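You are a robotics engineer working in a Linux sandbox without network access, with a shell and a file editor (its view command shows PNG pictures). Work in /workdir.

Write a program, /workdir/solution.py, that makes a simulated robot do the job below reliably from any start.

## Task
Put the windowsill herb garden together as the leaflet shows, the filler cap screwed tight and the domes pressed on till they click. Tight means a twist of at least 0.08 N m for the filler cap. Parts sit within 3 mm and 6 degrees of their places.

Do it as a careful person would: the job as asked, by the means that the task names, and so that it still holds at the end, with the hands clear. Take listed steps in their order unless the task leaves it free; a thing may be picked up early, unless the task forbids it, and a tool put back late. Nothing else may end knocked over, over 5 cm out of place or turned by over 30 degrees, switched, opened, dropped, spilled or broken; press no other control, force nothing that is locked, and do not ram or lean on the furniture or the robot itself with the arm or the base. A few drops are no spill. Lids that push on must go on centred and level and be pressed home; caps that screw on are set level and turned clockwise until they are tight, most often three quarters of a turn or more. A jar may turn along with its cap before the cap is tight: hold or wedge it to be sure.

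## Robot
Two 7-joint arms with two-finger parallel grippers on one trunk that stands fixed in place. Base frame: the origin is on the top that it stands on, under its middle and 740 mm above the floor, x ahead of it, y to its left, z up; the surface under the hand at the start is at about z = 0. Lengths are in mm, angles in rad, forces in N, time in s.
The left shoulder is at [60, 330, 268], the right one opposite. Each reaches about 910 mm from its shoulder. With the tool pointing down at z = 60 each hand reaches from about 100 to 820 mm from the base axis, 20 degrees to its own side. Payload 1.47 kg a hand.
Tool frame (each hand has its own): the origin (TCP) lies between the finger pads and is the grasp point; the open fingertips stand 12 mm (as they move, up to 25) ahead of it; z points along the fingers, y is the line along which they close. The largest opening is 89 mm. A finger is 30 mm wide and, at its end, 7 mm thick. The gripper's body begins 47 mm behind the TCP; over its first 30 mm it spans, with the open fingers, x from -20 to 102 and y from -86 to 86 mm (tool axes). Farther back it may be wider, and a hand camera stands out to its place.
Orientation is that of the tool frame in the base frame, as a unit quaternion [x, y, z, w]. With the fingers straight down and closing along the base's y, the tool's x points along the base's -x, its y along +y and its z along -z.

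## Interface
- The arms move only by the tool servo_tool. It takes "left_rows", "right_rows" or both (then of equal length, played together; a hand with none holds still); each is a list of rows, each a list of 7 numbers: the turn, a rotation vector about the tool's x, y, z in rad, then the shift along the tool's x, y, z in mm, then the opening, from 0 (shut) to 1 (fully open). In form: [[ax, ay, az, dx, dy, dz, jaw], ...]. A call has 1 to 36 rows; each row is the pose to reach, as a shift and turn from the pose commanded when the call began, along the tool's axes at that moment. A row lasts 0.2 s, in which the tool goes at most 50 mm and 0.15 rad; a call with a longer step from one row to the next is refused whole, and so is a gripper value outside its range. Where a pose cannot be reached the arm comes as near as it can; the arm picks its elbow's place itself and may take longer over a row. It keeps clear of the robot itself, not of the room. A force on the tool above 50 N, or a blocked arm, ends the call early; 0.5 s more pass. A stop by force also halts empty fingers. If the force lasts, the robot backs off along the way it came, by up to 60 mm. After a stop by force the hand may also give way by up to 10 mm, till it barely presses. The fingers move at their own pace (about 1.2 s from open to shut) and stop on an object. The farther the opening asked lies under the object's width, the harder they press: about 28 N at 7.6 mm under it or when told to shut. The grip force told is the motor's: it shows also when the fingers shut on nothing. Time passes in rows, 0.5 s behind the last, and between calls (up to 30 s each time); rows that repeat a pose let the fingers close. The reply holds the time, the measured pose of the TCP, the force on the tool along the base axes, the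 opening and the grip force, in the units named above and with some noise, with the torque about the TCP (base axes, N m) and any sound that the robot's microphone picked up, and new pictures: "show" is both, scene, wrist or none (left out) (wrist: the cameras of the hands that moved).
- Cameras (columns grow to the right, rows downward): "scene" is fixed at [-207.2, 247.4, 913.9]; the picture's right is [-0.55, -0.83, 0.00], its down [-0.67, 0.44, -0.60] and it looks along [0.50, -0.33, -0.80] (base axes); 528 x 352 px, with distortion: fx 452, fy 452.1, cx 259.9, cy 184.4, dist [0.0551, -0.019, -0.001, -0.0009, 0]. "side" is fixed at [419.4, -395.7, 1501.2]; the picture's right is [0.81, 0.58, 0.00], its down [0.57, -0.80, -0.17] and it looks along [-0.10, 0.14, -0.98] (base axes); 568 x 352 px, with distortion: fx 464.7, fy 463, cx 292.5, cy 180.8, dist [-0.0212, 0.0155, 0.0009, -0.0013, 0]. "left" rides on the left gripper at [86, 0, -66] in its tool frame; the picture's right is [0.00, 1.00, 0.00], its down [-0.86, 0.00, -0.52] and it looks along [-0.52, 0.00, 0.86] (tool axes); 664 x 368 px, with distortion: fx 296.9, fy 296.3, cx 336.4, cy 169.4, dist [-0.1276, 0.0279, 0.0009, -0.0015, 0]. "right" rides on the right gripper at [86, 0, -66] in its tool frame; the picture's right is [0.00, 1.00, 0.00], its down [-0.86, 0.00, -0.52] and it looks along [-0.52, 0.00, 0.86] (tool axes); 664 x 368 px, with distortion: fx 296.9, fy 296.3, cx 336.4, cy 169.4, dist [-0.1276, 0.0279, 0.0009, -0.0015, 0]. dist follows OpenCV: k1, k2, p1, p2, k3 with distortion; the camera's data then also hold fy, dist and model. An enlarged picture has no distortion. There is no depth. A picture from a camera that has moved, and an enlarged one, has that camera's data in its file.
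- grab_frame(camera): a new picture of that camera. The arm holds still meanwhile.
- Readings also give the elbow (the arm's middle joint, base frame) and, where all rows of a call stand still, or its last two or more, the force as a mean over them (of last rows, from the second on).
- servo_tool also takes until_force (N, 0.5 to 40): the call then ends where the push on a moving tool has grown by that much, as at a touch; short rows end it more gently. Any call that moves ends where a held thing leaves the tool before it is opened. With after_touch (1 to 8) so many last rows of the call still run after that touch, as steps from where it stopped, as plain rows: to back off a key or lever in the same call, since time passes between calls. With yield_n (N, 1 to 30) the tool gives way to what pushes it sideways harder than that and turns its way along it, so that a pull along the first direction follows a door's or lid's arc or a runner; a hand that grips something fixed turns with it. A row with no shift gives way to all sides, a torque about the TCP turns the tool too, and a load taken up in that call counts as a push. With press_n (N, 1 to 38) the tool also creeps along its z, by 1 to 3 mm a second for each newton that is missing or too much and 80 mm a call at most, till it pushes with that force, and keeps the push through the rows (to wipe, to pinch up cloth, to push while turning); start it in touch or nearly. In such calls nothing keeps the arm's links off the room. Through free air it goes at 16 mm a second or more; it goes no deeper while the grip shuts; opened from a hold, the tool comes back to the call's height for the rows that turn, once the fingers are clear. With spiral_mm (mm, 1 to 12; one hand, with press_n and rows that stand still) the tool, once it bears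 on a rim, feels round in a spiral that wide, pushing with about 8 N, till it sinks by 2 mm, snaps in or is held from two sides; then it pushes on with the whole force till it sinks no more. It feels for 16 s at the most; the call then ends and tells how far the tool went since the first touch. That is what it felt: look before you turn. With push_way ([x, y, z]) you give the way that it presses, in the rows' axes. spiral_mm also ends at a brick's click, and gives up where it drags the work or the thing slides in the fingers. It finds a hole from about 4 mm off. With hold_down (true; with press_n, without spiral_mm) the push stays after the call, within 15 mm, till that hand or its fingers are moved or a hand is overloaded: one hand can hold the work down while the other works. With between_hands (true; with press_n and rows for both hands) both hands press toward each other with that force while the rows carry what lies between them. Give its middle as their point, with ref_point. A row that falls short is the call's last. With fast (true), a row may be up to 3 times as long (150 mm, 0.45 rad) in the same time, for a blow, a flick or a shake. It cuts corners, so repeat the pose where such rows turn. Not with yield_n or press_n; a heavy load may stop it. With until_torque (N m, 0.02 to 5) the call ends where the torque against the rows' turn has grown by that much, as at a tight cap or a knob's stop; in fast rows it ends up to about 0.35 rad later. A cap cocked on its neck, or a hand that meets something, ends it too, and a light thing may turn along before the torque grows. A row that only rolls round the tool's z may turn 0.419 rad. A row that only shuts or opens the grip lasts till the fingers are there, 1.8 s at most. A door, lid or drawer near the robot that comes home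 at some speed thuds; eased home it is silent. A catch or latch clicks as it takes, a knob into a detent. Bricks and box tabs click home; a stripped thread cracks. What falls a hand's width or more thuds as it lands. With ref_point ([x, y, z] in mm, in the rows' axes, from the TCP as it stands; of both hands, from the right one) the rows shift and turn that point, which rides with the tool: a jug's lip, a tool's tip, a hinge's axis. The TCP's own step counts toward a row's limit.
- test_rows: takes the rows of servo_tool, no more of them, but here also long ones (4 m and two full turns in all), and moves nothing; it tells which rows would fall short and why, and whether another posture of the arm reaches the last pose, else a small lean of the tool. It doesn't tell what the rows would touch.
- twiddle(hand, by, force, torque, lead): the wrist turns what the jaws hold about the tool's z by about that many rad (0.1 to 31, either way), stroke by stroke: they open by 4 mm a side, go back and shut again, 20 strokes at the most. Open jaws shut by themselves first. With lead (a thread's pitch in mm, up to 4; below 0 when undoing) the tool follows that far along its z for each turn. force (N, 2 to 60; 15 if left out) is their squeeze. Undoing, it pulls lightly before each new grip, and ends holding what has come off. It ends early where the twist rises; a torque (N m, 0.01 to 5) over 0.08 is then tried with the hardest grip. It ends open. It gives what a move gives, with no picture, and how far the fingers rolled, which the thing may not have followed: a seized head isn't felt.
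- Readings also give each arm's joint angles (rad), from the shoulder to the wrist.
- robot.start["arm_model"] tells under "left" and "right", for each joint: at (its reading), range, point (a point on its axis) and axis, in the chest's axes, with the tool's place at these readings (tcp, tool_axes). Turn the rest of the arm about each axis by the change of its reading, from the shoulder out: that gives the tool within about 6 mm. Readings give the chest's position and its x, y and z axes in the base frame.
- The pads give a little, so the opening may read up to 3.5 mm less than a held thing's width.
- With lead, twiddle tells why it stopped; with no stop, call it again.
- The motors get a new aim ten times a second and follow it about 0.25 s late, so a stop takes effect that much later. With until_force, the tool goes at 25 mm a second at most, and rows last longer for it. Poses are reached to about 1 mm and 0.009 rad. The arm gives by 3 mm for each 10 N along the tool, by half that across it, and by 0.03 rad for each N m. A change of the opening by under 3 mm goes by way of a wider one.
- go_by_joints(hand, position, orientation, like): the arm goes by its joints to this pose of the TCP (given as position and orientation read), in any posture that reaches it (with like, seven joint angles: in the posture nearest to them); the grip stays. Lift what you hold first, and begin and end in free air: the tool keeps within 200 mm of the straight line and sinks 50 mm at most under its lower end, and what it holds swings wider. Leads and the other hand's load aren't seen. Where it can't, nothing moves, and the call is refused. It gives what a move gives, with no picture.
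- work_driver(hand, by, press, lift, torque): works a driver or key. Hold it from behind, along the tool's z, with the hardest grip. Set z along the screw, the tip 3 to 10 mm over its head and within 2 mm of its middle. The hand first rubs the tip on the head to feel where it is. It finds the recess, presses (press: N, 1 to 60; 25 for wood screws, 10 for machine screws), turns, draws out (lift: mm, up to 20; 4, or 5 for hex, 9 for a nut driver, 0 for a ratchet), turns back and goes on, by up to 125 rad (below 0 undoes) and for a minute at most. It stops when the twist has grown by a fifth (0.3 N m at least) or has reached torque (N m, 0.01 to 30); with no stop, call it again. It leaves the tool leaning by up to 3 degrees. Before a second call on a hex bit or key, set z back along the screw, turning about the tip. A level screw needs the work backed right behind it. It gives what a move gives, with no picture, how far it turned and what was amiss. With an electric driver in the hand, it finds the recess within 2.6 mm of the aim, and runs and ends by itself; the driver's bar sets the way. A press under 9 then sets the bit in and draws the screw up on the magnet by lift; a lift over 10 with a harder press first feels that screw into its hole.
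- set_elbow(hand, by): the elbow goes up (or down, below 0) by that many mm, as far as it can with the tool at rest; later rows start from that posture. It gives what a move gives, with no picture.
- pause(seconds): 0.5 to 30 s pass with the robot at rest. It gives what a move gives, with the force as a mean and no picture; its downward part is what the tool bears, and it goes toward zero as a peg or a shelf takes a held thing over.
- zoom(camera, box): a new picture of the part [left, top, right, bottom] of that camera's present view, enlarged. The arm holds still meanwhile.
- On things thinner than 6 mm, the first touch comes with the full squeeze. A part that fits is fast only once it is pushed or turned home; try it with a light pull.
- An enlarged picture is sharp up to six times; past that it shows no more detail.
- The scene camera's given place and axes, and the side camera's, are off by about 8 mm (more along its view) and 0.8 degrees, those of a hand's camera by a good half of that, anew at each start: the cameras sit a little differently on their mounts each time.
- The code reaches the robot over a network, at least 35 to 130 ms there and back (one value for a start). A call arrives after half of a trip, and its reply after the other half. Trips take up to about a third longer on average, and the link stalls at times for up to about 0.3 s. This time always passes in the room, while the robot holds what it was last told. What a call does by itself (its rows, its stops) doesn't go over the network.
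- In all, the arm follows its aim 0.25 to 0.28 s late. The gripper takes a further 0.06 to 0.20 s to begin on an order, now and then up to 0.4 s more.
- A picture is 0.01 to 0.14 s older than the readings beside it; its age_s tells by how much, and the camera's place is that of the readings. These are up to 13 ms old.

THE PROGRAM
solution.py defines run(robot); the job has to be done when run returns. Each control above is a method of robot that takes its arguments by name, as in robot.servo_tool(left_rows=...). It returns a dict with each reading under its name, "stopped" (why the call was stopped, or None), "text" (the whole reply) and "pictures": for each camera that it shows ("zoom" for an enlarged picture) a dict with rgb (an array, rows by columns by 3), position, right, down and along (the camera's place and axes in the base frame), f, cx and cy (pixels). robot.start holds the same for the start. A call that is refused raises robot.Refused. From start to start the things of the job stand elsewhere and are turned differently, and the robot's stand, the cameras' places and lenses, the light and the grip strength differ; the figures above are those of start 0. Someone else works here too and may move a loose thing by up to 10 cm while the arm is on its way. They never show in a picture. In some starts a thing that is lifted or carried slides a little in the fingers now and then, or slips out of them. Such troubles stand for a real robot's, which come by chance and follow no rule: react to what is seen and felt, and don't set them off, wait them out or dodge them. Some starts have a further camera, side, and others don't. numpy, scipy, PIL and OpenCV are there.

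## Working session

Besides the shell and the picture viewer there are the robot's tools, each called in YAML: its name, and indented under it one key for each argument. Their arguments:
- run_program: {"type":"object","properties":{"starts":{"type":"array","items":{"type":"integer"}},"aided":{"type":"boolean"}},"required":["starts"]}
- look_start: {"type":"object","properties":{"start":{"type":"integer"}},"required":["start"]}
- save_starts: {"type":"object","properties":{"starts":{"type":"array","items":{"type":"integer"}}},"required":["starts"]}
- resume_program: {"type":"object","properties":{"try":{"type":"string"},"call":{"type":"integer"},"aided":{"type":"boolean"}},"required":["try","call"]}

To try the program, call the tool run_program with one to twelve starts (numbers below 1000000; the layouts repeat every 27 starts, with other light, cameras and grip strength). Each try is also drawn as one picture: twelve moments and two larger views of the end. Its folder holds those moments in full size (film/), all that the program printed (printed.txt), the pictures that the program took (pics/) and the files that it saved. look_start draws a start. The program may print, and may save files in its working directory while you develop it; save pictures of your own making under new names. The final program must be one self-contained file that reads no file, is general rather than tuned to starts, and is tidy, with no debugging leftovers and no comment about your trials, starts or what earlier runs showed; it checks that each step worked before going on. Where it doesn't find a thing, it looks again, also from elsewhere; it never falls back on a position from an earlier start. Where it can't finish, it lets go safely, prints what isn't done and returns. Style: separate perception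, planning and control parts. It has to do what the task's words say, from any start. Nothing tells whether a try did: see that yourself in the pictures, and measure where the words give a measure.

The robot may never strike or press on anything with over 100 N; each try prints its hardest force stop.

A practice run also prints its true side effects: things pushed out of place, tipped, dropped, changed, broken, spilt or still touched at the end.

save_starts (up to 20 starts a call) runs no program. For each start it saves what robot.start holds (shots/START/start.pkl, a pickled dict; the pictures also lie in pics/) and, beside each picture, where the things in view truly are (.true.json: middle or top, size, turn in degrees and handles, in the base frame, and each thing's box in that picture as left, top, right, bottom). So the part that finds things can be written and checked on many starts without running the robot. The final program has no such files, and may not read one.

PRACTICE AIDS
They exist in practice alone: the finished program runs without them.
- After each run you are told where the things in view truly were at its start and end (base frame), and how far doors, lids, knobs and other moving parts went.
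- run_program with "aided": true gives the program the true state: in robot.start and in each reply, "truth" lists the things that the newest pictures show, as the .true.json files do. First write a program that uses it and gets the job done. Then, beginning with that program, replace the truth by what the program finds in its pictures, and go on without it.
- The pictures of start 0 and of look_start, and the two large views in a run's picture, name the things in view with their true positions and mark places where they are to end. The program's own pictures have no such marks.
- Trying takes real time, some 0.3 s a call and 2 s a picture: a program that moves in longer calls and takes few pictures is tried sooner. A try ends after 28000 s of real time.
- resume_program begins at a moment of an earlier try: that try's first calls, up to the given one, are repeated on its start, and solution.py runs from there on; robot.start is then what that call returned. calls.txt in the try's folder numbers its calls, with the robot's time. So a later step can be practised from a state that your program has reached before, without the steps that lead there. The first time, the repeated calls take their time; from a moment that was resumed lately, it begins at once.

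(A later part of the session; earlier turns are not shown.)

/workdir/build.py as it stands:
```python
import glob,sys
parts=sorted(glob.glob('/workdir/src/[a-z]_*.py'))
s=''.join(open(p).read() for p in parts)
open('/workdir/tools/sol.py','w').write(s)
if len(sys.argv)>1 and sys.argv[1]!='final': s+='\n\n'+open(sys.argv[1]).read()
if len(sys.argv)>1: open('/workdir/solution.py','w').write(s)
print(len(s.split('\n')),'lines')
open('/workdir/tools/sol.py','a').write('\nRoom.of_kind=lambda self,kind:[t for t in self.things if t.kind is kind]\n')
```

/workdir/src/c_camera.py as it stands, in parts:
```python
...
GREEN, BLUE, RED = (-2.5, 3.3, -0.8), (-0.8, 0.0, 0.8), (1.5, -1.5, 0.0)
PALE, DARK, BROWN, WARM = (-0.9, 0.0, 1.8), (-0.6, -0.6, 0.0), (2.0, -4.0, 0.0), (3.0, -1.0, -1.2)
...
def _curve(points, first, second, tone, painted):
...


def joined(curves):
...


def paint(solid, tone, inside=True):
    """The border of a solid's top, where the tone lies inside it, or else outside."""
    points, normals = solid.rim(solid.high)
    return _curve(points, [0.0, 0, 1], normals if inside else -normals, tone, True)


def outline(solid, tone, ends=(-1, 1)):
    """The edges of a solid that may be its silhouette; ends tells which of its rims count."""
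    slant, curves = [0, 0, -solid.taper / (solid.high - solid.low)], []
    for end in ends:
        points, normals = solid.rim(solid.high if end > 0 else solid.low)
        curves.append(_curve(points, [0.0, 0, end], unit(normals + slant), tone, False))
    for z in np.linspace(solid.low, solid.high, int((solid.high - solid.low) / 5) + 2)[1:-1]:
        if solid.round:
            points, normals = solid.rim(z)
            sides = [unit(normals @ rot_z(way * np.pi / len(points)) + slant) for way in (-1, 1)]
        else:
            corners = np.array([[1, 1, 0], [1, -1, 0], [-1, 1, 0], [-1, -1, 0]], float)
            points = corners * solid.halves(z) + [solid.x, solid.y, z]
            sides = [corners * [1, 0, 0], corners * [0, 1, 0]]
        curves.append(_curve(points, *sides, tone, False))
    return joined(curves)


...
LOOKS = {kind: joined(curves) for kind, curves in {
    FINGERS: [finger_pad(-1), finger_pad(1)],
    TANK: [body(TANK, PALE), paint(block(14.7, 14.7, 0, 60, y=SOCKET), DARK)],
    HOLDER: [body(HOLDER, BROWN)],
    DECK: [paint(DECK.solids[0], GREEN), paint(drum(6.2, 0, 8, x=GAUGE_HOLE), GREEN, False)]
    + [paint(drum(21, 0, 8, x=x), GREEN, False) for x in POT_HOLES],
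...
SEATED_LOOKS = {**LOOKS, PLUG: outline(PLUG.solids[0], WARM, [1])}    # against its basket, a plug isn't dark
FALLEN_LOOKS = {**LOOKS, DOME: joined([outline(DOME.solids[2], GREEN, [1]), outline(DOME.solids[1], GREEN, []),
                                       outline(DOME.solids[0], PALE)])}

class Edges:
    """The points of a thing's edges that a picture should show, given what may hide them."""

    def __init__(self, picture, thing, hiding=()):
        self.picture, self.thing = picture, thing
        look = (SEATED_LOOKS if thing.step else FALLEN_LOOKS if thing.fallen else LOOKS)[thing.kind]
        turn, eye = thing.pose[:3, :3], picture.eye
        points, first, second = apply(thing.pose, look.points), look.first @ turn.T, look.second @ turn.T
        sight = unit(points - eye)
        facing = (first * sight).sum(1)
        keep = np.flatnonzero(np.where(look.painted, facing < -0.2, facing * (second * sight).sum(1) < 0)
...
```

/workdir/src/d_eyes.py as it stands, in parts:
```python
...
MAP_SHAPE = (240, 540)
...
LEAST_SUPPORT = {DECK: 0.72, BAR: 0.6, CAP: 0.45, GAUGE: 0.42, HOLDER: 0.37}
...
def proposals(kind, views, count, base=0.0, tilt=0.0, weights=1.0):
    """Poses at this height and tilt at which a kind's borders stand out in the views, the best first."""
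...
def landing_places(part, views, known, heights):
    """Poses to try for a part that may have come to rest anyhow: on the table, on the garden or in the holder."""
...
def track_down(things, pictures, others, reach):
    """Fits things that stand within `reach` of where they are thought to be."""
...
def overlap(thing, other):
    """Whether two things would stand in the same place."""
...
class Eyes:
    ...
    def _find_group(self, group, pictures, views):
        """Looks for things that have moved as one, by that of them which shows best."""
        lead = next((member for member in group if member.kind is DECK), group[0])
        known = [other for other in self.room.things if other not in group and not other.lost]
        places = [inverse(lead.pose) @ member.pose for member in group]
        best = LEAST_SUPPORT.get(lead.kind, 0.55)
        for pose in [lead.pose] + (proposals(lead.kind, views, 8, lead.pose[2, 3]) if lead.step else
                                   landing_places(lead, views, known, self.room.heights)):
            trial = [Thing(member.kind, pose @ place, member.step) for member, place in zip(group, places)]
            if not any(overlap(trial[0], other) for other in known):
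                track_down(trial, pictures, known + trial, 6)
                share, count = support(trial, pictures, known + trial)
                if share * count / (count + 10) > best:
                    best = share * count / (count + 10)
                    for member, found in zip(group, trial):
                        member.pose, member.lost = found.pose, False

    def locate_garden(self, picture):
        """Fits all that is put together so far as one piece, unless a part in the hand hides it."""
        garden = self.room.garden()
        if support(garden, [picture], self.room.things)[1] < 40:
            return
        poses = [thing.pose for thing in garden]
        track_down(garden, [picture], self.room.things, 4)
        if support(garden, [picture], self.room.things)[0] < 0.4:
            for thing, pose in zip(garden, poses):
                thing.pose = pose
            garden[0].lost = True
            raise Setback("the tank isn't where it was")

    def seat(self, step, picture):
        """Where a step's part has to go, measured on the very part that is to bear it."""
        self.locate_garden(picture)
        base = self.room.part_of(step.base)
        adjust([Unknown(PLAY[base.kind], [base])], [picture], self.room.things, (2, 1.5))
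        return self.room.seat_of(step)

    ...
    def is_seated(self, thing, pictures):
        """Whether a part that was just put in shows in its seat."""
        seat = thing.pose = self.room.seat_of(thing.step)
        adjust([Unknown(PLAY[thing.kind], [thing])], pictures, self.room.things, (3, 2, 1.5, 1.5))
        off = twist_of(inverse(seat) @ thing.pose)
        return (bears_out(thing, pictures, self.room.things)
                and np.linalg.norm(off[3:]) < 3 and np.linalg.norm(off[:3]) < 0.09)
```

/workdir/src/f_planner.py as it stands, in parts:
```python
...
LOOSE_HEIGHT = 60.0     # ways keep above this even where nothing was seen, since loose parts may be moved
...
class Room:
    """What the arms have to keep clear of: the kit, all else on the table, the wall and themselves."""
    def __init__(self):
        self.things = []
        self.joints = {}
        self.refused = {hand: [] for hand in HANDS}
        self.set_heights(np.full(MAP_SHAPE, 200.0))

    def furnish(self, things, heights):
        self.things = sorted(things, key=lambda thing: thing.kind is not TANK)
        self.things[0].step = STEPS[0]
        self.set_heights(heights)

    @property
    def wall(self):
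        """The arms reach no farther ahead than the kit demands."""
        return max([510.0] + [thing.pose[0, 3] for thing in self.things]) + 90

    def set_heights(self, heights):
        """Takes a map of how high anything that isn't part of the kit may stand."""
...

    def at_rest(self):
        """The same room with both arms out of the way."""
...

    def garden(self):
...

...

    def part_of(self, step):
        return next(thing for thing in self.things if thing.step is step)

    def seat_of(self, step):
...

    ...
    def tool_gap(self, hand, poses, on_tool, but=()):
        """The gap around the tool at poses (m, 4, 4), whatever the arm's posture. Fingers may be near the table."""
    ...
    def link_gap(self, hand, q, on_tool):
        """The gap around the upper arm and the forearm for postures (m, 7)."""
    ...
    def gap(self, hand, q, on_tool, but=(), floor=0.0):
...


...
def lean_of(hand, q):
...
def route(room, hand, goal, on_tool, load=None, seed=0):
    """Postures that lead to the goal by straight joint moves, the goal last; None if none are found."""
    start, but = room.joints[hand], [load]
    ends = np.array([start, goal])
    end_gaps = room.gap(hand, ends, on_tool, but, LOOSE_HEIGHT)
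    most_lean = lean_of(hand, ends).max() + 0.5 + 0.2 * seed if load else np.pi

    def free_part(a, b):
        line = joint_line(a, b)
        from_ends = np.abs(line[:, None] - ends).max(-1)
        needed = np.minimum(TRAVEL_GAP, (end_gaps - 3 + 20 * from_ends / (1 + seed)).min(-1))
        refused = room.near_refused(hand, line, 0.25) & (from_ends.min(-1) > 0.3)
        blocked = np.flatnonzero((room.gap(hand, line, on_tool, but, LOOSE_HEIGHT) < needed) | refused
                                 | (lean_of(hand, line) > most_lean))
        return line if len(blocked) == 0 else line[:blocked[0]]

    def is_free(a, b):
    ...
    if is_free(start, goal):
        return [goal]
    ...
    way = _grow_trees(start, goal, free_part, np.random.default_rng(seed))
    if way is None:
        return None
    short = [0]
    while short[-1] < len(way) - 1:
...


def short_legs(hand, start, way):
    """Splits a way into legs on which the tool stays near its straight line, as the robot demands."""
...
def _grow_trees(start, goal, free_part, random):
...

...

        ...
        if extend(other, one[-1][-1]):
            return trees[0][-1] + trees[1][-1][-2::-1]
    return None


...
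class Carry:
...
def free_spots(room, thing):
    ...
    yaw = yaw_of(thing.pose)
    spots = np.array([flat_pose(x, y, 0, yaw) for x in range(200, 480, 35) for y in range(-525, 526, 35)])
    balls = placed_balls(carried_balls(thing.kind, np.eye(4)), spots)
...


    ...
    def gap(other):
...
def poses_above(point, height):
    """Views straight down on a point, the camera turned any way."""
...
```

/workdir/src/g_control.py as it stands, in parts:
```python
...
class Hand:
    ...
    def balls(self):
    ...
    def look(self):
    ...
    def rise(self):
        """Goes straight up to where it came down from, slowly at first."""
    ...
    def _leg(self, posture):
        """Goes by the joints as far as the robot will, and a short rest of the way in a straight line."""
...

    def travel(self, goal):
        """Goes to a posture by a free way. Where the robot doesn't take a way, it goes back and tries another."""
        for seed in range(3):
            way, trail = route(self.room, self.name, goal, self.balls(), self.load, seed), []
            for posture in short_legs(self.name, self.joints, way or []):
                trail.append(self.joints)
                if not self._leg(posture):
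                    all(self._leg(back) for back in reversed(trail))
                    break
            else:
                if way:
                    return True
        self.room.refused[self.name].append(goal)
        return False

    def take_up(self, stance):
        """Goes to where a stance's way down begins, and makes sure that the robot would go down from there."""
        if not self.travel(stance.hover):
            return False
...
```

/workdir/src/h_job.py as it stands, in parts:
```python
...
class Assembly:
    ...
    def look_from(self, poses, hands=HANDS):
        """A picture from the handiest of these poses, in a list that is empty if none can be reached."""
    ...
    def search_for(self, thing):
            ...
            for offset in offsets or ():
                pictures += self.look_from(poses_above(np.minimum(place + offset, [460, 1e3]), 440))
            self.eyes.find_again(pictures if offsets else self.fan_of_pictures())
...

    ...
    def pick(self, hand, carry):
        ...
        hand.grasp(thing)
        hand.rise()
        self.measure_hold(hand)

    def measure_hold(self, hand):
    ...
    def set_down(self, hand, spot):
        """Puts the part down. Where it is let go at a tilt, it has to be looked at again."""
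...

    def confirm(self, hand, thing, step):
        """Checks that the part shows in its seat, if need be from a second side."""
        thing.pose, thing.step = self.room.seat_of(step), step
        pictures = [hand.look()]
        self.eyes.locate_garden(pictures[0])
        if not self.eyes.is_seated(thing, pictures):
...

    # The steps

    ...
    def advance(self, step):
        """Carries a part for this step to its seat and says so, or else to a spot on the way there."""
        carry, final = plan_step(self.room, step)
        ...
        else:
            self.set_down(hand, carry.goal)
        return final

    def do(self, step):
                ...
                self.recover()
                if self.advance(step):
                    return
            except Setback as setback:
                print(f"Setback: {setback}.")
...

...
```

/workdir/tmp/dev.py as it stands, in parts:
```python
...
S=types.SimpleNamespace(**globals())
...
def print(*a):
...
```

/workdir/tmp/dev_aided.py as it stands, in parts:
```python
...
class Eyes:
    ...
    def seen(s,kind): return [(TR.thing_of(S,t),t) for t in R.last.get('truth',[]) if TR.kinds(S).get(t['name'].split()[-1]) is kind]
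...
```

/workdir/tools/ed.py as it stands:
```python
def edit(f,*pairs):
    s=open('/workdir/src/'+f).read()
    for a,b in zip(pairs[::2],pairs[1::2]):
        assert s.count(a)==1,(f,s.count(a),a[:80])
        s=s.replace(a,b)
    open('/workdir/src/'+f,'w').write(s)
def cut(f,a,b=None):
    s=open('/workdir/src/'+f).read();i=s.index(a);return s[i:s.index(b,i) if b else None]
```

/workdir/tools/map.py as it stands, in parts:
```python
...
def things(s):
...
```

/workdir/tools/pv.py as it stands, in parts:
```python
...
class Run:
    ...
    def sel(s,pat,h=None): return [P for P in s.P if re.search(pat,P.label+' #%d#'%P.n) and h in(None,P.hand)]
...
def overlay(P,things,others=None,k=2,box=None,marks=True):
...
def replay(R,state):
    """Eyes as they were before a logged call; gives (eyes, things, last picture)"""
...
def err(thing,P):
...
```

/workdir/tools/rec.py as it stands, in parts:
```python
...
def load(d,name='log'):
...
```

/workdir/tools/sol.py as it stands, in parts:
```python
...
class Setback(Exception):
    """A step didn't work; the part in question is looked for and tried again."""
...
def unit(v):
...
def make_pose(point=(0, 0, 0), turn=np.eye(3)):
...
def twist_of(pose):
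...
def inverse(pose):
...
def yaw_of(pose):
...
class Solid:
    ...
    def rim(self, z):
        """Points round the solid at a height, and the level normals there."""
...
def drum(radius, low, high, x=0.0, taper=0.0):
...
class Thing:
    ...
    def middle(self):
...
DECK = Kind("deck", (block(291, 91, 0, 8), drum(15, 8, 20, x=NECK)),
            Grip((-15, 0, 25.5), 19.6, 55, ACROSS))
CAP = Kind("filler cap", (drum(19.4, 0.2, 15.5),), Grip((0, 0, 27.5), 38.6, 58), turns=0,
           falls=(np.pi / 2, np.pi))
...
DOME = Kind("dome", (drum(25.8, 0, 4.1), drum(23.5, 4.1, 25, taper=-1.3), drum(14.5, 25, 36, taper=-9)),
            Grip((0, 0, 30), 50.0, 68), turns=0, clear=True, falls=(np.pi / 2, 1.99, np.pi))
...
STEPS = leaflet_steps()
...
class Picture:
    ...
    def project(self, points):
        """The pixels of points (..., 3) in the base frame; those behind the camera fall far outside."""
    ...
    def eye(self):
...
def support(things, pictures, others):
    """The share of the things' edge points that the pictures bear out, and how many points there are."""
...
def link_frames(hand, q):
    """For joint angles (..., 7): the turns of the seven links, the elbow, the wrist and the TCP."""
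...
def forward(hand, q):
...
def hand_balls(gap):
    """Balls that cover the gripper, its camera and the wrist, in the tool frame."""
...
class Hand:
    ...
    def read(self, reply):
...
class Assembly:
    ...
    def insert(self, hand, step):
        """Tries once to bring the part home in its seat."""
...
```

```bash
cd /workdir && python3 - <<'E'
import sys;sys.path.insert(0,'tools')
import rec,numpy as np,sol as S
np.set_printoptions(precision=2,suppress=True,linewidth=200)
for st,ns in((3,(182,183,184)),(14,(230,231)),(7,(378,379,400,401))):
  L=rec.load('runs/017_start%d'%st)
  for e in L:
    if e['n'] in ns and e['call']=='go_by_joints':
        h=e['kw']['hand'];q=np.array(e['kw']['like']);print(st,e['n'],q,np.array(e['reply'][h+'_joint angles']),np.array(e['kw']['position']).round())
E
python3 -c "
import cv2;a=cv2.imread('/workdir/runs/017_start3/film/07_338s.png');print(a.shape);cv2.imwrite('/workdir/tmp/a.png',a)"
```

```text
3 182 [-0.32  0.37 -1.12  1.85 -0.79  1.    0.94] [-0.33  0.37 -1.12  1.85 -0.78  1.    0.94] [ 39. 909. 315.]
3 183 [ 0.86  0.92 -2.28  1.91 -1.58  0.48  1.88] [ 0.51 -0.56 -0.79  2.02 -2.52  1.68  1.35] [318. 733. 729.]
3 184 [ 1.88  0.87 -2.32  2.34 -2.07 -0.27  2.29] [ 0.9   0.13 -1.12  2.06 -1.64  0.91  1.6 ] [527. 403. 385.]
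14 230 [ 0.45 -0.69 -1.01  2.06 -1.3  -0.44  0.39] [ 0.3  -0.54 -0.98  2.02 -1.32 -0.59  0.54] [462. 583. 673.]
14 231 [-0.24 -1.1  -0.77  2.02 -0.88 -0.2  -0.14] [-1.15 -0.35 -0.78  1.74 -1.18 -1.02  0.98] [ 42. 710. 814.]
7 378 [-0.36 -0.51  0.43  1.94  0.64  1.58  0.03] [-0.35 -0.52  0.42  1.95  0.64  1.58  0.04] [395. 137. 439.]
7 379 [-1.49 -1.19  0.5   1.99  1.35  2.09  0.42] [-0.71 -0.83  0.47  2.05  0.87  1.47  0.68] [419. 180. 494.]
7 400 [-1.05  0.37 -1.87  2.17 -0.24 -0.22  1.63] [-1.04  0.36 -1.88  2.18 -0.19 -0.22  1.57] [-523.  548.  455.]
7 401 [-0.47  1.4  -2.22  2.54  0.09 -0.8   1.9 ] [-1.15 -0.2  -0.46  2.33  0.54 -1.47  0.04] [-116.  730.  639.]
(400, 640, 3)
```

View /workdir/tmp/a.png

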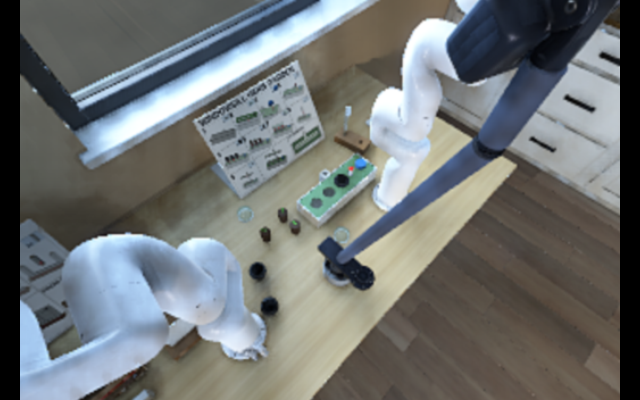

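```bash
cd /workdir; python3 - <<'E'
import json,glob,numpy as np
for n in range(20):
    T={}
    for f in glob.glob('shots/%d/pics/*.true.json'%n):
        d=json.load(open(f));d=d if isinstance(d,list) else d.get('things',d)
        for t in d: T[(t['name'],tuple(np.round(t.get('centre',t.get('top',[0,0,0])))))]=t
    g=lambda s:[k[1] for k in T if s in k[0]]
    parts=[k[1][0] for k in T if any(s in k[0] for s in('dome','plug','basket','lamp','gauge','cap','tank'))]
    print(n,'deck',g('deck')[0][0],'leaf',[p[0] for p in g('leaflet')][:1],'far',max(parts),end=' | ')
E
grep -H "go_by" runs/017_start*/trace.txt | sed 's/.*go_by . [0-9.]* \[//; s/\].*//' | awk -F, '{n++; if($3>600)h++; if($1<-50)b++; if($1>500&&$3>300)w++} END{print "\nlegs",n,"high",h,"behind",b,"nearwall",w}'
```

```text
0 deck 450.0 leaf [] far 550.0 | 1 deck 450.0 leaf [np.float64(616.0)] far 483.0 | 2 deck 439.0 leaf [np.float64(616.0)] far 529.0 | 3 deck 354.0 leaf [np.float64(516.0)] far 362.0 | 4 deck 456.0 leaf [] far 504.0 | 5 deck 451.0 leaf [np.float64(624.0)] far 513.0 | 6 deck 450.0 leaf [np.float64(615.0)] far 448.0 | 7 deck 454.0 leaf [np.float64(624.0)] far 517.0 | 8 deck 401.0 leaf [np.float64(574.0)] far 431.0 | 9 deck 413.0 leaf [np.float64(624.0)] far 591.0 | 10 deck 447.0 leaf [] far 491.0 | 11 deck 443.0 leaf [np.float64(619.0)] far 464.0 | 12 deck 382.0 leaf [] far 413.0 | 13 deck 455.0 leaf [] far 436.0 | 14 deck 448.0 leaf [] far 566.0 | 15 deck 432.0 leaf [np.float64(624.0)] far 490.0 | 16 deck 447.0 leaf [] far 559.0 | 17 deck 428.0 leaf [] far 515.0 | 18 deck 385.0 leaf [np.float64(563.0)] far 550.0 | 19 deck 453.0 leaf [np.float64(615.0)] far 529.0 | 
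legs 1548 high 78 behind 29 nearwall 29
```

```bash
cd /workdir && sed -n 22,31p tools/rec.py; cat > tmp/ref1.py <<'E'
import sys,re,glob;sys.path.insert(0,'tools')
import numpy as np,sol as S
np.set_printoptions(precision=1,suppress=True,linewidth=200)
room=S.Room();room.set_heights(np.zeros(S.MAP_SHAPE));room=room.at_rest()
for f in sorted(glob.glob('runs/%s_start*/trace.txt'%sys.argv[1])):
    lines=open(f).read().split('\n');last=None;seen=[]
    for i,l in enumerate(lines):
        if l.startswith('REFUSED') and not lines[i-1].startswith('REFUSED'):
            p,q=[np.array(x.split(),float) for x in re.findall(r'\[([^\]]*)\]',l)]
            h=min(S.HANDS,key=lambda h:np.linalg.norm(S.forward(h,q)[:3,3]-p))
            if any(np.abs(q-s).max()<.35 for s in seen): continue
            seen.append(q);k=0
            while lines[i+k].startswith('REFUSED'):k+=1
            b=S.hand_balls(60);T=S.forward(h,q)
            print(f[14:-10],h[0],p,q,'n%d'%k,'tg %.0f lg %.0f'%(room.tool_gap(h,T[None],b)[0],room.link_gap(h,q[None],b)[0]),'hd %.0f'%np.degrees(S.yaw_of(T)))
E
python3 tmp/ref1.py 017 | cut -c1-110
```

```text
    def __getattr__(s,name):
        fn=getattr(s._r,name)
        def call(**kw):
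            s.tries=s.__dict__.get('tries',0)+1
            if s.tries>1600 or s.last.get('time',0)>2600: s.note('WATCHDOG');raise Watchdog()
            try: r=fn(**kw)
            except s.Refused as e:
                s.note('REFUSED',name,str(e)[:200],np.round(kw.get('position',0)),np.round(kw.get('like',0),2));raise
            s.n+=1;s.last=r if name!='test_rows' else s.last;s._log(name,kw,r);return r
        return call
11 r [ 175. -277.  140.] [-1.3  0.6  2.3  2.8  2.6 -1.1 -2.8] n2 tg -2 lg 12 hd 65
11 r [ 198. -565.  241.] [-1.9 -0.3  2.2  3.1  1.9 -1.1 -2.1] n5 tg 13 lg 6 hd 5
11 r [ 367. -608.  168.] [-1.8 -0.4  1.6  2.8  1.4 -0.4 -1.5] n7 tg 131 lg 81 hd 3
11 r [ 222. -576.  217.] [-2.5 -0.2  2.6  3.   1.7 -1.2 -2. ] n1 tg 48 lg 38 hd 6
11 r [ 221. -577.  276.] [-2.4  0.2  2.5  3.   1.7 -1.5 -2.4] n3 tg 60 lg 37 hd 8
11 r [ 412. -103.  269.] [ 0.   0.7  1.1  1.3  2.6 -1.6 -2.9] n4 tg 94 lg 32 hd 46
11 r [ 178. -195.  227.] [-0.2 -0.7  0.6  2.5 -2.7 -1.2  0.2] n1 tg 58 lg 21 hd 177
11 r [184. 275. 171.] [0.7 0.6 0.6 1.6 0.1 0.9 1.8] n1 tg 61 lg 80 hd -38
12 r [155. 166. 187.] [ 1.3  0.2  0.1  2.  -0.   1.  -0.2] n5 tg 11 lg 61 hd 92
12 r [155. 166. 187.] [-0.9 -0.3  2.2  2.   0.2  1.  -0.5] n1 tg 20 lg 61 hd 98
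12 r [272.  12. 175.] [-1.1 -0.3  2.   2.   0.3  1.4 -0.7] n4 tg 183 lg 95 hd 85
12 r [400.  92. 441.] [-1.2  0.1  1.9  1.7  0.7  1.2 -0.6] n2 tg 98 lg 103 hd 53
12 r [382. 190. 138.] [ 1.   0.6  0.   1.5 -0.   1.  -2.2] n1 tg 154 lg 104 hd -177
12 r [-291. -325.  645.] [-0.8 -0.  -2.   0.8 -0.6  2.2 -0.2] n2 tg 204 lg 65 hd -170
12 r [  31. -207.  763.] [-1.5  0.3 -2.6  0.4 -0.6  2.4  0.1] n4 tg 152 lg 55 hd 92
12 r [155. 166. 187.] [-2.5 -0.2 -2.4  2.  -0.2  1.  -0.1] n1 tg 27 lg 85 hd 91
12 r [-292. -327.  643.] [-1.1 -0.1 -1.4  0.8 -0.8  2.3 -0.1] n3 tg 222 lg 61 hd -168
12 r [-244. -601.  535.] [-0.7 -0.1 -1.4  1.2 -0.4  2.  -0.5] n2 tg 399 lg 71 hd -102
13 r [295.  14. 208.] [ 0.2  0.5  1.1  1.7  2.6 -1.2 -0.1] n2 tg 213 lg 56 hd -92
14 l [191. 201. 198.] [ 1.8 -0.7 -0.7  2.6  2.7 -1.1 -2.3] n3 tg 72 lg 60 hd -33
15 r [243. 223. 179.] [ 1.2  0.4  0.   1.6 -0.   1.1 -1.4] n1 tg 17 lg 75 hd 149
15 r [243. 223. 179.] [ 1.2  0.4  0.   1.6 -0.   1.1 -0.8] n1 tg 37 lg 75 hd 115
15 l [260. -66. 210.] [ 0.5  0.6  1.   1.5  2.6 -1.3 -0.3] n2 tg 145 lg 50 hd 74
17 r [ 226. -713.  215.] [-1.9  0.1  0.9  2.  -0.2  1.4 -2.8] n1 tg 218 lg 100 hd 106
17 r [  93. -472.  198.] [-0.5 -0.7 -0.5  2.7  2.8 -1.1 -2.1] n2 tg 22 lg 20 hd -102
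17 r [ 145. -483.  208.] [-0.  -0.7 -0.6  2.6  2.7 -1.2 -0.1] n2 tg 29 lg 28 hd 168
2 r [ 231. -265.  193.] [ 1.4 -0.6 -0.7  2.6  2.7 -1.1 -0.1] n5 tg 40 lg 34 hd -116
2 r [ 231. -265.  323.] [ 1.4 -0.7 -0.6  2.3  2.8 -1.5 -0.1] n8 tg 90 lg 38 hd -119
3 r [ 191. -179.  249.] [ 0.8 -0.4  0.3  2.4  3.  -1.2  0. ] n1 tg 60 lg 19 hd -116
3 r [ 202. -221.  208.] [ 1.7 -0.7 -0.7  2.6  2.7 -1.2 -0.2] n1 tg 24 lg 31 hd -93
4 l [ 181. -299.  182.] [ 0.8  0.7  0.7  1.5 -0.   1.   1.8] n3 tg -22 lg 6 hd 26
7 l [ 164. -271.  143.] [0.8 0.4 0.5 1.9 0.1 0.6 2.3] n3 tg 40 lg 72 hd 65
7 l [ 164. -271.  143.] [-2.5 -0.5 -2.3  1.9 -0.1  0.6  2.4] n1 tg -19 lg 37 hd 55
7 l [ 53. 301. 774.] [-1.   1.7 -3.   2.7  0.6 -0.5  2.5] n2 tg 151 lg 88 hd -110
7 l [174. 460. 373.] [-0.   0.2 -2.   2.7  0.8  2.6  0.7] n2 tg 36 lg 28 hd -77
7 l [-133.  302.  523.] [-1.7  0.9 -3.   1.9  0.8  2.4  0.5] n1 tg 72 lg 48 hd -93
```

```bash
cd /workdir && python3 - <<'E'
import sys;sys.path.insert(0,'tools')
from ed import *
edit('g_control.py',cut('g_control.py','    def travel(self, goal):','    def take_up'),'''    def travel(self, goal):
        """Goes to a posture by a free way. Where the robot won't take a way or strays from it, it plans anew."""
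        for seed in range(4):
            legs = short_legs(self.name, self.joints, route(self.room, self.name, goal, self.balls(), self.load, seed))
            for posture in legs:
                before = self.joints
                if not self._leg(posture):
                    self._leg(before)
                    break
                if posture is legs[-1]:
                    return True
                if np.abs(self.joints - posture).max() > 0.3:
                    self.room.refused[self.name].append(posture)
                    break
        self.room.refused[self.name].append(goal)
        return False

''')
edit('f_planner.py','''the goal last; None if none are found."""''','''the goal last; none if no way is found."""''',
'''    if way is None:
        return None
    short = [0]''','''    short = [0]''',
'''            return trees[0][-1] + trees[1][-1][-2::-1]
    return None''','''            return trees[0][-1] + trees[1][-1][-2::-1]
    return []''',
'''        blocked = np.flatnonzero((room.gap(hand, line, on_tool, but, LOOSE_HEIGHT) < needed) | refused
                                 | (lean_of(hand, line) > most_lean))''','''        tcp = link_frames(hand, line)[3]
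        astray = (tcp[:, 0] < low_x) | (tcp[:, 2] > high_z) | (lean_of(hand, line) > most_lean)
        blocked = np.flatnonzero((room.gap(hand, line, on_tool, but, LOOSE_HEIGHT) < needed) | refused | astray)''',
'''    most_lean = lean_of(hand, ends).max() + 0.5 + 0.2 * seed if load else np.pi
''','''    most_lean = lean_of(hand, ends).max() + 0.5 + 0.2 * seed if load else np.pi
    end_points = link_frames(hand, ends)[3]     # the tool stays where the cameras have looked, or near its ends
    low_x, high_z = min(end_points[:, 0].min(), 0) - 100, max(end_points[:, 2].max(), 620) + 100
''',
'''        self.set_heights(np.full(MAP_SHAPE, 200.0))
''','''        self.depth = 510.0      # how far ahead there is room for parts, if the deck's place is any guide
        self.set_heights(np.full(MAP_SHAPE, 200.0))
''',
'''        self.things[0].step = STEPS[0]
''','''        self.things[0].step = STEPS[0]
        self.depth = min(self.depth, next(thing.pose[0, 3] for thing in things if thing.kind is DECK) + 110)
''','max([510.0] + [thing','max([self.depth] + [thing',
'for x in range(200, 480, 35) for y','for x in np.arange(200, room.depth - 30, 35)\n                      for y',
'''    def part_of(self, step):
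        return next(thing for thing in self.things if thing.step is step)
''','''    def part_of(self, step):
        return next((thing for thing in self.things if thing.step is step), None)
''')
edit('d_eyes.py',cut('d_eyes.py','        poses = [thing.pose for thing in garden]','    def seat(self'),'''        poses = [thing.pose for thing in garden]
        for reach in (4, 14):   # feeling for a seat may drag it along
            track_down(garden, [picture], self.room.things, reach)
            if support(garden, [picture], self.room.things)[0] > 0.45:
                return
            for thing, pose in zip(garden, poses):
                thing.pose = pose
        garden[0].lost = True
        raise Setback("the tank isn't where it was")

''',
'''        off = twist_of(inverse(seat) @ thing.pose)
''','''        held_at = make_pose(thing.kind.grip.point)
        off = twist_of(inverse(seat @ held_at) @ thing.pose @ held_at)
''',
'''            if not any(overlap(trial[0], other) for other in known):
''','''            if pose is lead.pose or not any(overlap(trial[0], other) for other in known):
''','''        best = LEAST_SUPPORT.get(lead.kind, 0.55)
        for pose in [lead.pose] + (''','''        best, last = LEAST_SUPPORT.get(lead.kind, 0.55), lead.pose
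        for pose in [last] + (''','if pose is lead.pose or','if pose is last or',
'''                                   landing_places(lead, views''','''                              landing_places(lead, views''')
edit('h_job.py','''        hand.rise()
        self.confirm(hand, thing, step)
''','''        thing.pose, thing.step = self.room.seat_of(step), step
        hand.rise()
''',cut('h_job.py','    def confirm(self','    # The steps'),'''    def confirm(self, step, pictures):
        """Checks that a step's part shows in its seat, if need be from a second side."""
        thing = self.room.part_of(step)
        if pictures:
            self.eyes.locate_garden(pictures[0])
        if not self.eyes.is_seated(thing, pictures):
            place = self.room.seat_of(step)[:2, 3]
            aside = 70 * unit(place - pictures[0].eye[:2]) if pictures else 0
            if not self.eyes.is_seated(thing, self.look_from(poses_above(place + aside, 380))):
                thing.step, thing.lost = None, True
                raise Setback(f"the {step.kind.name} doesn't sit right")

''','''        """Carries a part for this step to its seat and says so, or else to a spot on the way there."""''',
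'''        """Carries a part for this step to its seat, or else to a spot on the way there; gives the hand it used."""''',
'''            self.set_down(hand, carry.goal)
        return final
''','''            self.set_down(hand, carry.goal)
        return hand
''','''                if self.advance(step):
                    return
''','''                hands = [] if self.room.part_of(step) else [self.advance(step)]
                if self.room.part_of(step):
                    return self.confirm(step, [hand.look() for hand in hands])
''',"np.minimum(place + offset, [460, 1e3])","np.minimum(place + offset, [self.room.depth - 50, 1e3])")
E
grep -n "pic .*pick dome" runs/017_start15/trace.txt | tail -3; grep -n "locate dome\|again.*dome" runs/017_start15/trace.txt | tail -5 | cut -c1-120; grep -n "cap" runs/016_start1/trace.txt | grep "again\|locate\|pic" | head -12 | cut -c1-120; cat tools/pv.py | head -40
```

```text
818:628 pic left pick dome
821:630 pic left pick dome
831:639 pic left pick dome
800:   > locate dome 0.45/44 err [-1.2 -3.  -0.5] tilt 180.0/180 BIG
803:   > locate dome 0.19/54 err [-1.2 -3.  -0.5] tilt 180.0/180 BIG
813:   > again lost=False dome 0.79/116 err [-1.3 -0.5 -0.5] tilt 180.0/180
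819:   > locate dome 0.73/44 err [ 0.1  0.6 -0.5] tilt 180.0/180
822:   > locate dome 0.53/55 err [-1.4 -1.2 -0.5] tilt 180.0/180 BIG
165:== pick filler cap
171:137 pic right pick filler cap
172:   > locate filler cap 1.00/49 err [-0.6  0.3 -0. ] tilt 0.0/0
174:139 pic right pick filler cap
175:   > locate filler cap 0.98/49 err [-0.6 -0.  -0. ] tilt 0.0/0
182:146 pic right pick filler cap
196:158 pic left search_for filler cap
198:160 pic left search_for filler cap
199:   > again lost=False filler cap 1.00/98 err [-0.7 -0.4 -0. ] tilt 0.0/180
"""offline perception helpers"""
import sys,pickle,os,re,glob;sys.path.insert(0,'/workdir/tools')
import rec,cv2,numpy as np,sol as S,truth as TR
from sheet import sheet
np.set_printoptions(precision=2,suppress=True,linewidth=200)
class Run:
    def __init__(s,name):
        s.name=name;s.start=int(name.split('start')[-1]);s.cams={h:S.Camera() for h in S.HANDS};s.P=[];gap={};tcp={}
        for e in rec.load('/workdir/runs/'+name):
            r=e['reply']
            for h in S.HANDS:
                if h+'_finger_gap' in r: gap[h]=r[h+'_finger_gap'];tcp[h]=r[h+'_position']
            if e['call']=='grab_frame':
                h,p=rec.pic(e);P=S.Picture(s.cams[h],p,tcp[h],gap[h]);P.hand=h;P.n=e['n'];P.label=e['label'];P.truth=r.get('truth');P.gap=gap[h];s.P.append(P)
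        for h,c in s.cams.items():
            g=np.stack(np.meshgrid(np.arange(150,450,8.),np.arange(-300,300,8.)+S.SHOULDER[h][1],[0.]),-1).reshape(-1,3);v=[]
            for P in s.sel('survey',h):
                px=P.project(g);px=px[P.contains(px)&(px[:,1]<220)].astype(int);v.append(P.rgb[px[:,1],px[:,0]])
            c.table=np.median(np.vstack(v),0)
        f='/workdir/tmp/mount_%s.pkl'%name
        if os.path.exists(f):
            for h,e in pickle.load(open(f,'rb')).items(): s.cams[h].error=e
    def save(s): pickle.dump({h:c.error for h,c in s.cams.items()},open('/workdir/tmp/mount_%s.pkl'%s.name,'wb'))
    def sel(s,pat,h=None): return [P for P in s.P if re.search(pat,P.label+' #%d#'%P.n) and h in(None,P.hand)]
def true_things(P): return [x for x in(TR.thing_of(S,t) for t in P.truth) if x]
def overlay(P,things,others=None,k=2,box=None,marks=True):
    im=P.rgb;x0,y0=0,0
    if box is not None: x0,y0,x1,y1=[int(v) for v in box];x0=max(x0,0);y0=max(y0,0);im=im[y0:y1,x0:x1]
    im=cv2.resize(im,None,fx=k,fy=k,interpolation=cv2.INTER_CUBIC)
    for e in S.edges_of(things,[P],things if others is None else others) if marks else []:
        o,f=e.measure(2)
        for p,ok in zip(e.pixels,f&(abs(o)<1.2)):
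            cv2.circle(im,tuple((((p-[x0,y0]+.5)*k-.5)*16).astype(int).tolist()),16,(255,255,0) if ok else (255,0,255),-1,cv2.LINE_AA,4)
    return im
KN={k.name:k for k in S.KIT}
def replay(R,state):
    """Eyes as they were before a logged call; gives (eyes, things, last picture)"""
    n,name,before,idx,cams=state;room=S.Room()
    room.things=[S.Thing(KN[k],S.twist_pose(S.twist_of(p)),None if st is None else S.STEPS[st],lost) for k,p,st,lost in before]
    E=S.Eyes(room)
```

```bash
cd /workdir && python3 build.py >/dev/null && sed -n 40,60p tools/pv.py && cat > tmp/v1.py <<'E'
import sys;sys.path.insert(0,'tools')
from pv import *
def crop(run,n,name,half,tilt=None,k=None):
    R=runs.setdefault(run,None) or runs.__setitem__(run,Run(run)) or runs[run];P=R.sel('#%d#'%n)[0]
    c=[t for t in P.truth if name in t['name'] and (tilt is None or abs(t['tilt']-tilt)<20)][0]
    px=P.project(np.array([c['centre']]))[0];h=half*297/np.linalg.norm(P.eye-c['centre'])
    im=cv2.warpAffine(P.rgb,np.array([[h/110,0,px[0]-h],[0,h/110,px[1]-h]]),(220,220),flags=cv2.INTER_CUBIC|cv2.WARP_INVERSE_MAP)
    return im
runs={}
if __name__=='__main__':
  a=[crop('017_start15',n,'dome',45,180) for n in(628,630)]+[crop('016_start1',n,'cap',35) for n in(137,158,160)]
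  tr=open('runs/016_start1/trace.txt').read();ns=[int(x) for x in re.findall(r'(\d+) pic \w+ pick filler cap',tr)];print(ns)
  b=[crop('016_start1',n,'cap',35) for n in ns[1:6]];b+=[b[0]*0]*(5-len(b))
  cv2.imwrite('tmp/a.png',np.vstack([np.hstack(a),np.hstack(b)])[...,::-1])
E
python3 tmp/v1.py
```

```text
    E=S.Eyes(room)
    for h,(e,t) in cams.items(): R.cams[h].error=e;R.cams[h].table=t
    E.cameras=R.cams;P=[p for p in R.P if p.n<=n][-1];P.__dict__.pop('colours',None);P.__dict__.pop('light',None)
    return E,[None if i is None else room.things[i] for i in idx],P
def err(thing,P):
    k=thing.kind;c=[t for t in P.truth if TR.kinds(S).get(t['name'].split()[-1]) is k]
    mid=S.apply(thing.pose,{S.BAR:[0,29.3,13],S.TANK:[0,14,30],S.GAUGE:[0,0,40.5],S.CAP:[0,0,8],S.DOME:[0,0,18.5]}.get(k,[0,0,k.height/2]))
    if not c: return np.full(4,np.nan)
    t=min(c,key=lambda t:np.linalg.norm(t['centre']-mid))
    return np.r_[mid-t['centre'],np.degrees(S.wrap(k.turns*(S.yaw_of(thing.pose)-np.radians(t['yaw'])))/k.turns) if k.turns else 0]
[137, 139, 146]
```

View /workdir/tmp/a.png

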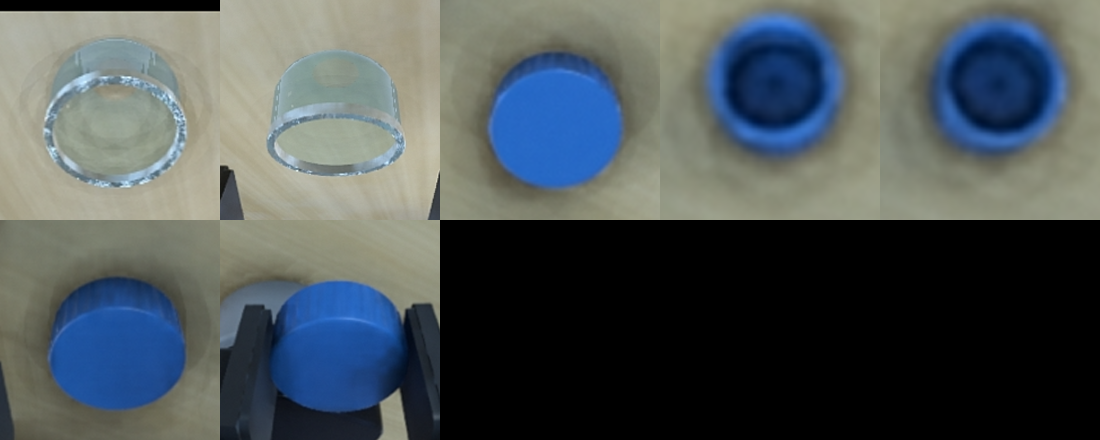

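```bash
cd /workdir && python3 - <<'E'
import sys;sys.path.insert(0,'tools')
from ed import *
edit('c_camera.py',cut('c_camera.py','def paint(','def outline'),'''def paint(solid, tone, inside=True, end=1):
    """The border of a solid's top (with end = -1, its bottom), where the tone lies inside it, or else outside."""
    points, normals = solid.rim(solid.high if end > 0 else solid.low)
    return _curve(points, [0.0, 0, end], normals if inside else -normals, tone, True)


''',cut('c_camera.py','FALLEN_LOOKS = ','\n\nclass Edges'),'''FALLEN_LOOKS = {**LOOKS, CAP: joined([LOOKS[CAP], paint(drum(15.3, 0.2, 15), DARK, end=-1)]), DOME: joined([
    outline(DOME.solids[2], GREEN, [1]), outline(DOME.solids[1], GREEN, []), outline(DOME.solids[0], PALE),
    paint(drum(22.4, 0, 4.1), PALE, False, -1)])}
''')
edit('d_eyes.py',cut('d_eyes.py','        best, last = ','    def locate_garden'),'''        best, last = 0.0, lead.pose
        for pose in [last] + (proposals(lead.kind, views, 8, lead.pose[2, 3]) if lead.step else
                              landing_places(lead, views, known, self.room.heights)):
            trial = [Thing(member.kind, pose @ place, member.step) for member, place in zip(group, places)]
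            if pose is last or not any(overlap(trial[0], other) for other in known):
                track_down(trial, pictures, known + trial, 6)
                share, count = support(trial, pictures, known + trial)
                worth = share * count / (count + 60)    # of two that fit, the one that explains more edges
                if worth > best and share * count / (count + 10) > LEAST_SUPPORT.get(lead.kind, 0.55):
                    best = worth
                    for member, found in zip(group, trial):
                        member.pose, member.lost = found.pose, False

''')
E
python3 build.py >/dev/null; cat > tmp/v2.py <<'E'
import sys;sys.path.insert(0,'tools')
from pv import *
ims=[]
for run in sys.argv[1:]:
  R=Run(run)
  for st in rec.load('runs/'+run,'states'):
    if st[1]!='locate': continue
    E,(t,*_),P=replay(R,st)
    if t.kind is not S.DOME or not t.fallen: continue
    S.track_down([t],[P],E.room.things,8);print(run[4:],st[0],'%.2f/%d'%S.support([t],[P],E.room.things),err(t,P)[:3],end=' | ')
    c=P.project(t.middle[None])[0];h=45*297/np.linalg.norm(P.eye-t.middle)
    ims.append(cv2.resize(overlay(P,[t],E.room.things,4,[c[0]-h,c[1]-h,c[0]+h,c[1]+h]),(260,260)))
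cv2.imwrite('tmp/a.png',np.hstack([ims[i] for i in(0,1,-2,-1)])[...,::-1])
E
python3 tmp/v2.py 017_start15 016_start6 016_start0 016_start4 016_start5 016_start11
```

```text
start15 501 0.97/96 [ 0.8   0.49 -0.5 ] | start15 503 0.88/104 [ 0.87  0.16 -0.5 ] | start15 537 0.63/90 [-0.35 -0.41 -0.5 ] | start15 539 0.40/100 [-0.65  1.02 -0.5 ] | start15 550 0.49/91 [ 0.26 -3.15 -0.5 ] | start15 552 0.37/101 [-0.65  0.92 -0.5 ] | start15 563 0.61/90 [-0.1 -0.1 -0.5] | start15 565 0.41/100 [-0.65  0.98 -0.5 ] | start15 576 0.60/90 [-0.21  0.04 -0.5 ] | start15 578 0.38/101 [-0.29  0.83 -0.5 ] | start15 589 0.66/90 [-0.45 -0.01 -0.5 ] | start15 591 0.38/101 [-0.59  0.92 -0.5 ] | start15 602 0.50/90 [ 0.36 -2.67 -0.5 ] | start15 604 0.32/99 [ 1.49 -2.24 -0.5 ] | start15 615 0.49/91 [-0.53 -3.15 -0.5 ] | start15 617 0.26/100 [ 2.59 -0.52 -0.5 ] | start15 628 0.61/90 [ 0.01  0.24 -0.5 ] | start15 630 0.33/101 [-0.73  1.33 -0.5 ] | start6 60 0.73/89 [-1.38  0.24 -0.5 ] | start6 62 0.46/102 [-3.07  0.49 -0.5 ] | start6 73 0.84/89 [-1.21  0.55 -0.5 ] | start6 75 0.47/103 [-2.5   0.94 -0.5 ] | start6 86 0.78/89 [-1.    0.12 -0.5 ] | start6 88 0.53/102 [-2.51  0.23 -0.5 ] | start6 99 0.83/89 [-1.39  0.27 -0.5 ] | start6 101 0.61/103 [-1.6   0.33 -0.5 ] | start6 112 0.78/89 [-1.12  0.2  -0.5 ] | start6 114 0.47/102 [-2.58  1.33 -0.5 ] | start6 125 0.76/89 [-1.22  0.35 -0.5 ] | start6 127 0.46/102 [-2.9   0.62 -0.5 ] | start0 61 0.41/76 [ 1.13 -0.43 -1.5 ] | start0 63 0.77/43 [-1.7   1.65 -1.5 ] | start0 92 0.53/72 [ 0.78 -3.48 -0.91] | start0 94 0.93/46 [-0.54  0.49 -0.9 ] | start0 122 0.61/75 [-0.41 -0.1   0.14] | start0 124 0.84/43 [-0.48 -0.28  0.14] | start0 154 0.54/67 [ 1.98 -3.78  0.53] | start0 156 0.82/44 [ 0.74 -0.65  0.56] | start0 184 0.55/67 [ 1.78 -4.18  0.52] | start0 186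 0.86/43 [ 0.57 -1.79  0.55] | start0 217 0.60/65 [ 1.98 -3.31  0.34] | start0 219 0.92/36 [ 0.34 -1.5   0.38] | start4 168 0.84/90 [ 0.32 -0.68 -0.5 ] | start4 170 0.72/100 [ 0.52 -1.12 -0.5 ] | start4 207 0.97/96 [-0.77  0.71  0.45] | start4 209 0.74/96 [-0.51  0.14  0.46] | start4 228 0.77/90 [-0.53  0.42  0.45] | start4 230 0.64/100 [-0.39  0.72  0.45] | start4 255 0.79/90 [ 0.04 -0.2   0.61] | start4 257 0.60/100 [-0.27  0.63  0.61] | start4 268 0.81/90 [-0.55  0.34  0.61] | start4 270 0.66/101 [-0.48  0.66  0.61] | start4 303 0.92/96 [-0.37 -0.47  0.73] | start4 305 0.81/96 [-0.45 -0.37  0.73] | start11 118 0.80/85 [ 0.53 -0.31 -0.5 ] | start11 120 0.84/49 [ 2.33 -1.65 -0.5 ] | start11 150 0.83/83 [ 0.86 -0.07 -0.5 ] | start11 152 0.81/47 [ 3.11 -1.91 -0.5 ] | start11 179 0.76/82 [ 0.94 -0.57 -0.5 ] | start11 181 0.56/32 [ 2.4  -1.49 -0.5 ] | start11 192 0.72/82 [ 0.65 -0.47 -0.5 ] | start11 194 0.76/45 [ 3.01 -2.07 -0.5 ] | start11 233 0.82/82 [ 0.29 -0.97 -0.5 ] | start11 235 0.77/52 [ 2.28 -2.51 -0.5 ] | start11 266 0.80/82 [ 0.68 -0.94 -0.5 ] | start11 268 0.75/48 [ 2.37 -2.09 -0.5 ] | 
```

View /workdir/tmp/a.png

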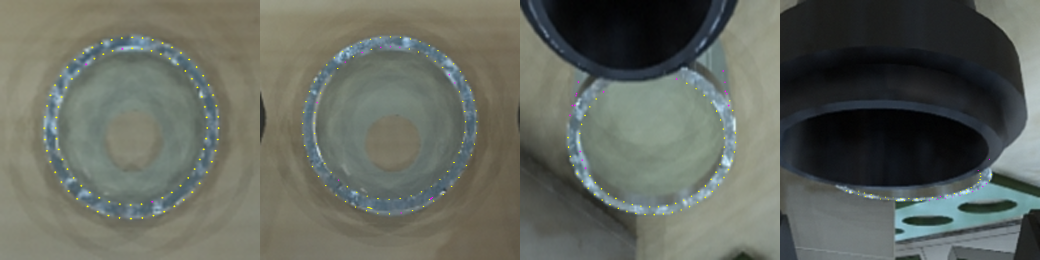

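```bash
cd /workdir && cat > tmp/v3.py <<'E'
import sys;sys.path.insert(0,'tools')
from pv import *
ims=[]
for run,ns in(('017_start15',(615,630)),('016_start6',(60,62))):
  R=Run(run)
  for st in rec.load('runs/'+run,'states'):
    if st[1]!='locate' or st[0] not in ns: continue
    E,(t,*_),P=replay(R,st)
    e=err(t,P);t.pose=S.make_pose(-e[:3]*[1,1,0])@t.pose
    c=P.project(t.middle[None])[0];h=38*297/np.linalg.norm(P.eye-t.middle)
    ims.append(cv2.resize(overlay(P,[t],E.room.things,4,[c[0]-h,c[1]-h,c[0]+h,c[1]+h]),(300,300)))
cv2.imwrite('tmp/a.png',np.hstack(ims)[...,::-1])
E
python3 tmp/v3.py
```

```text
(no output)
```

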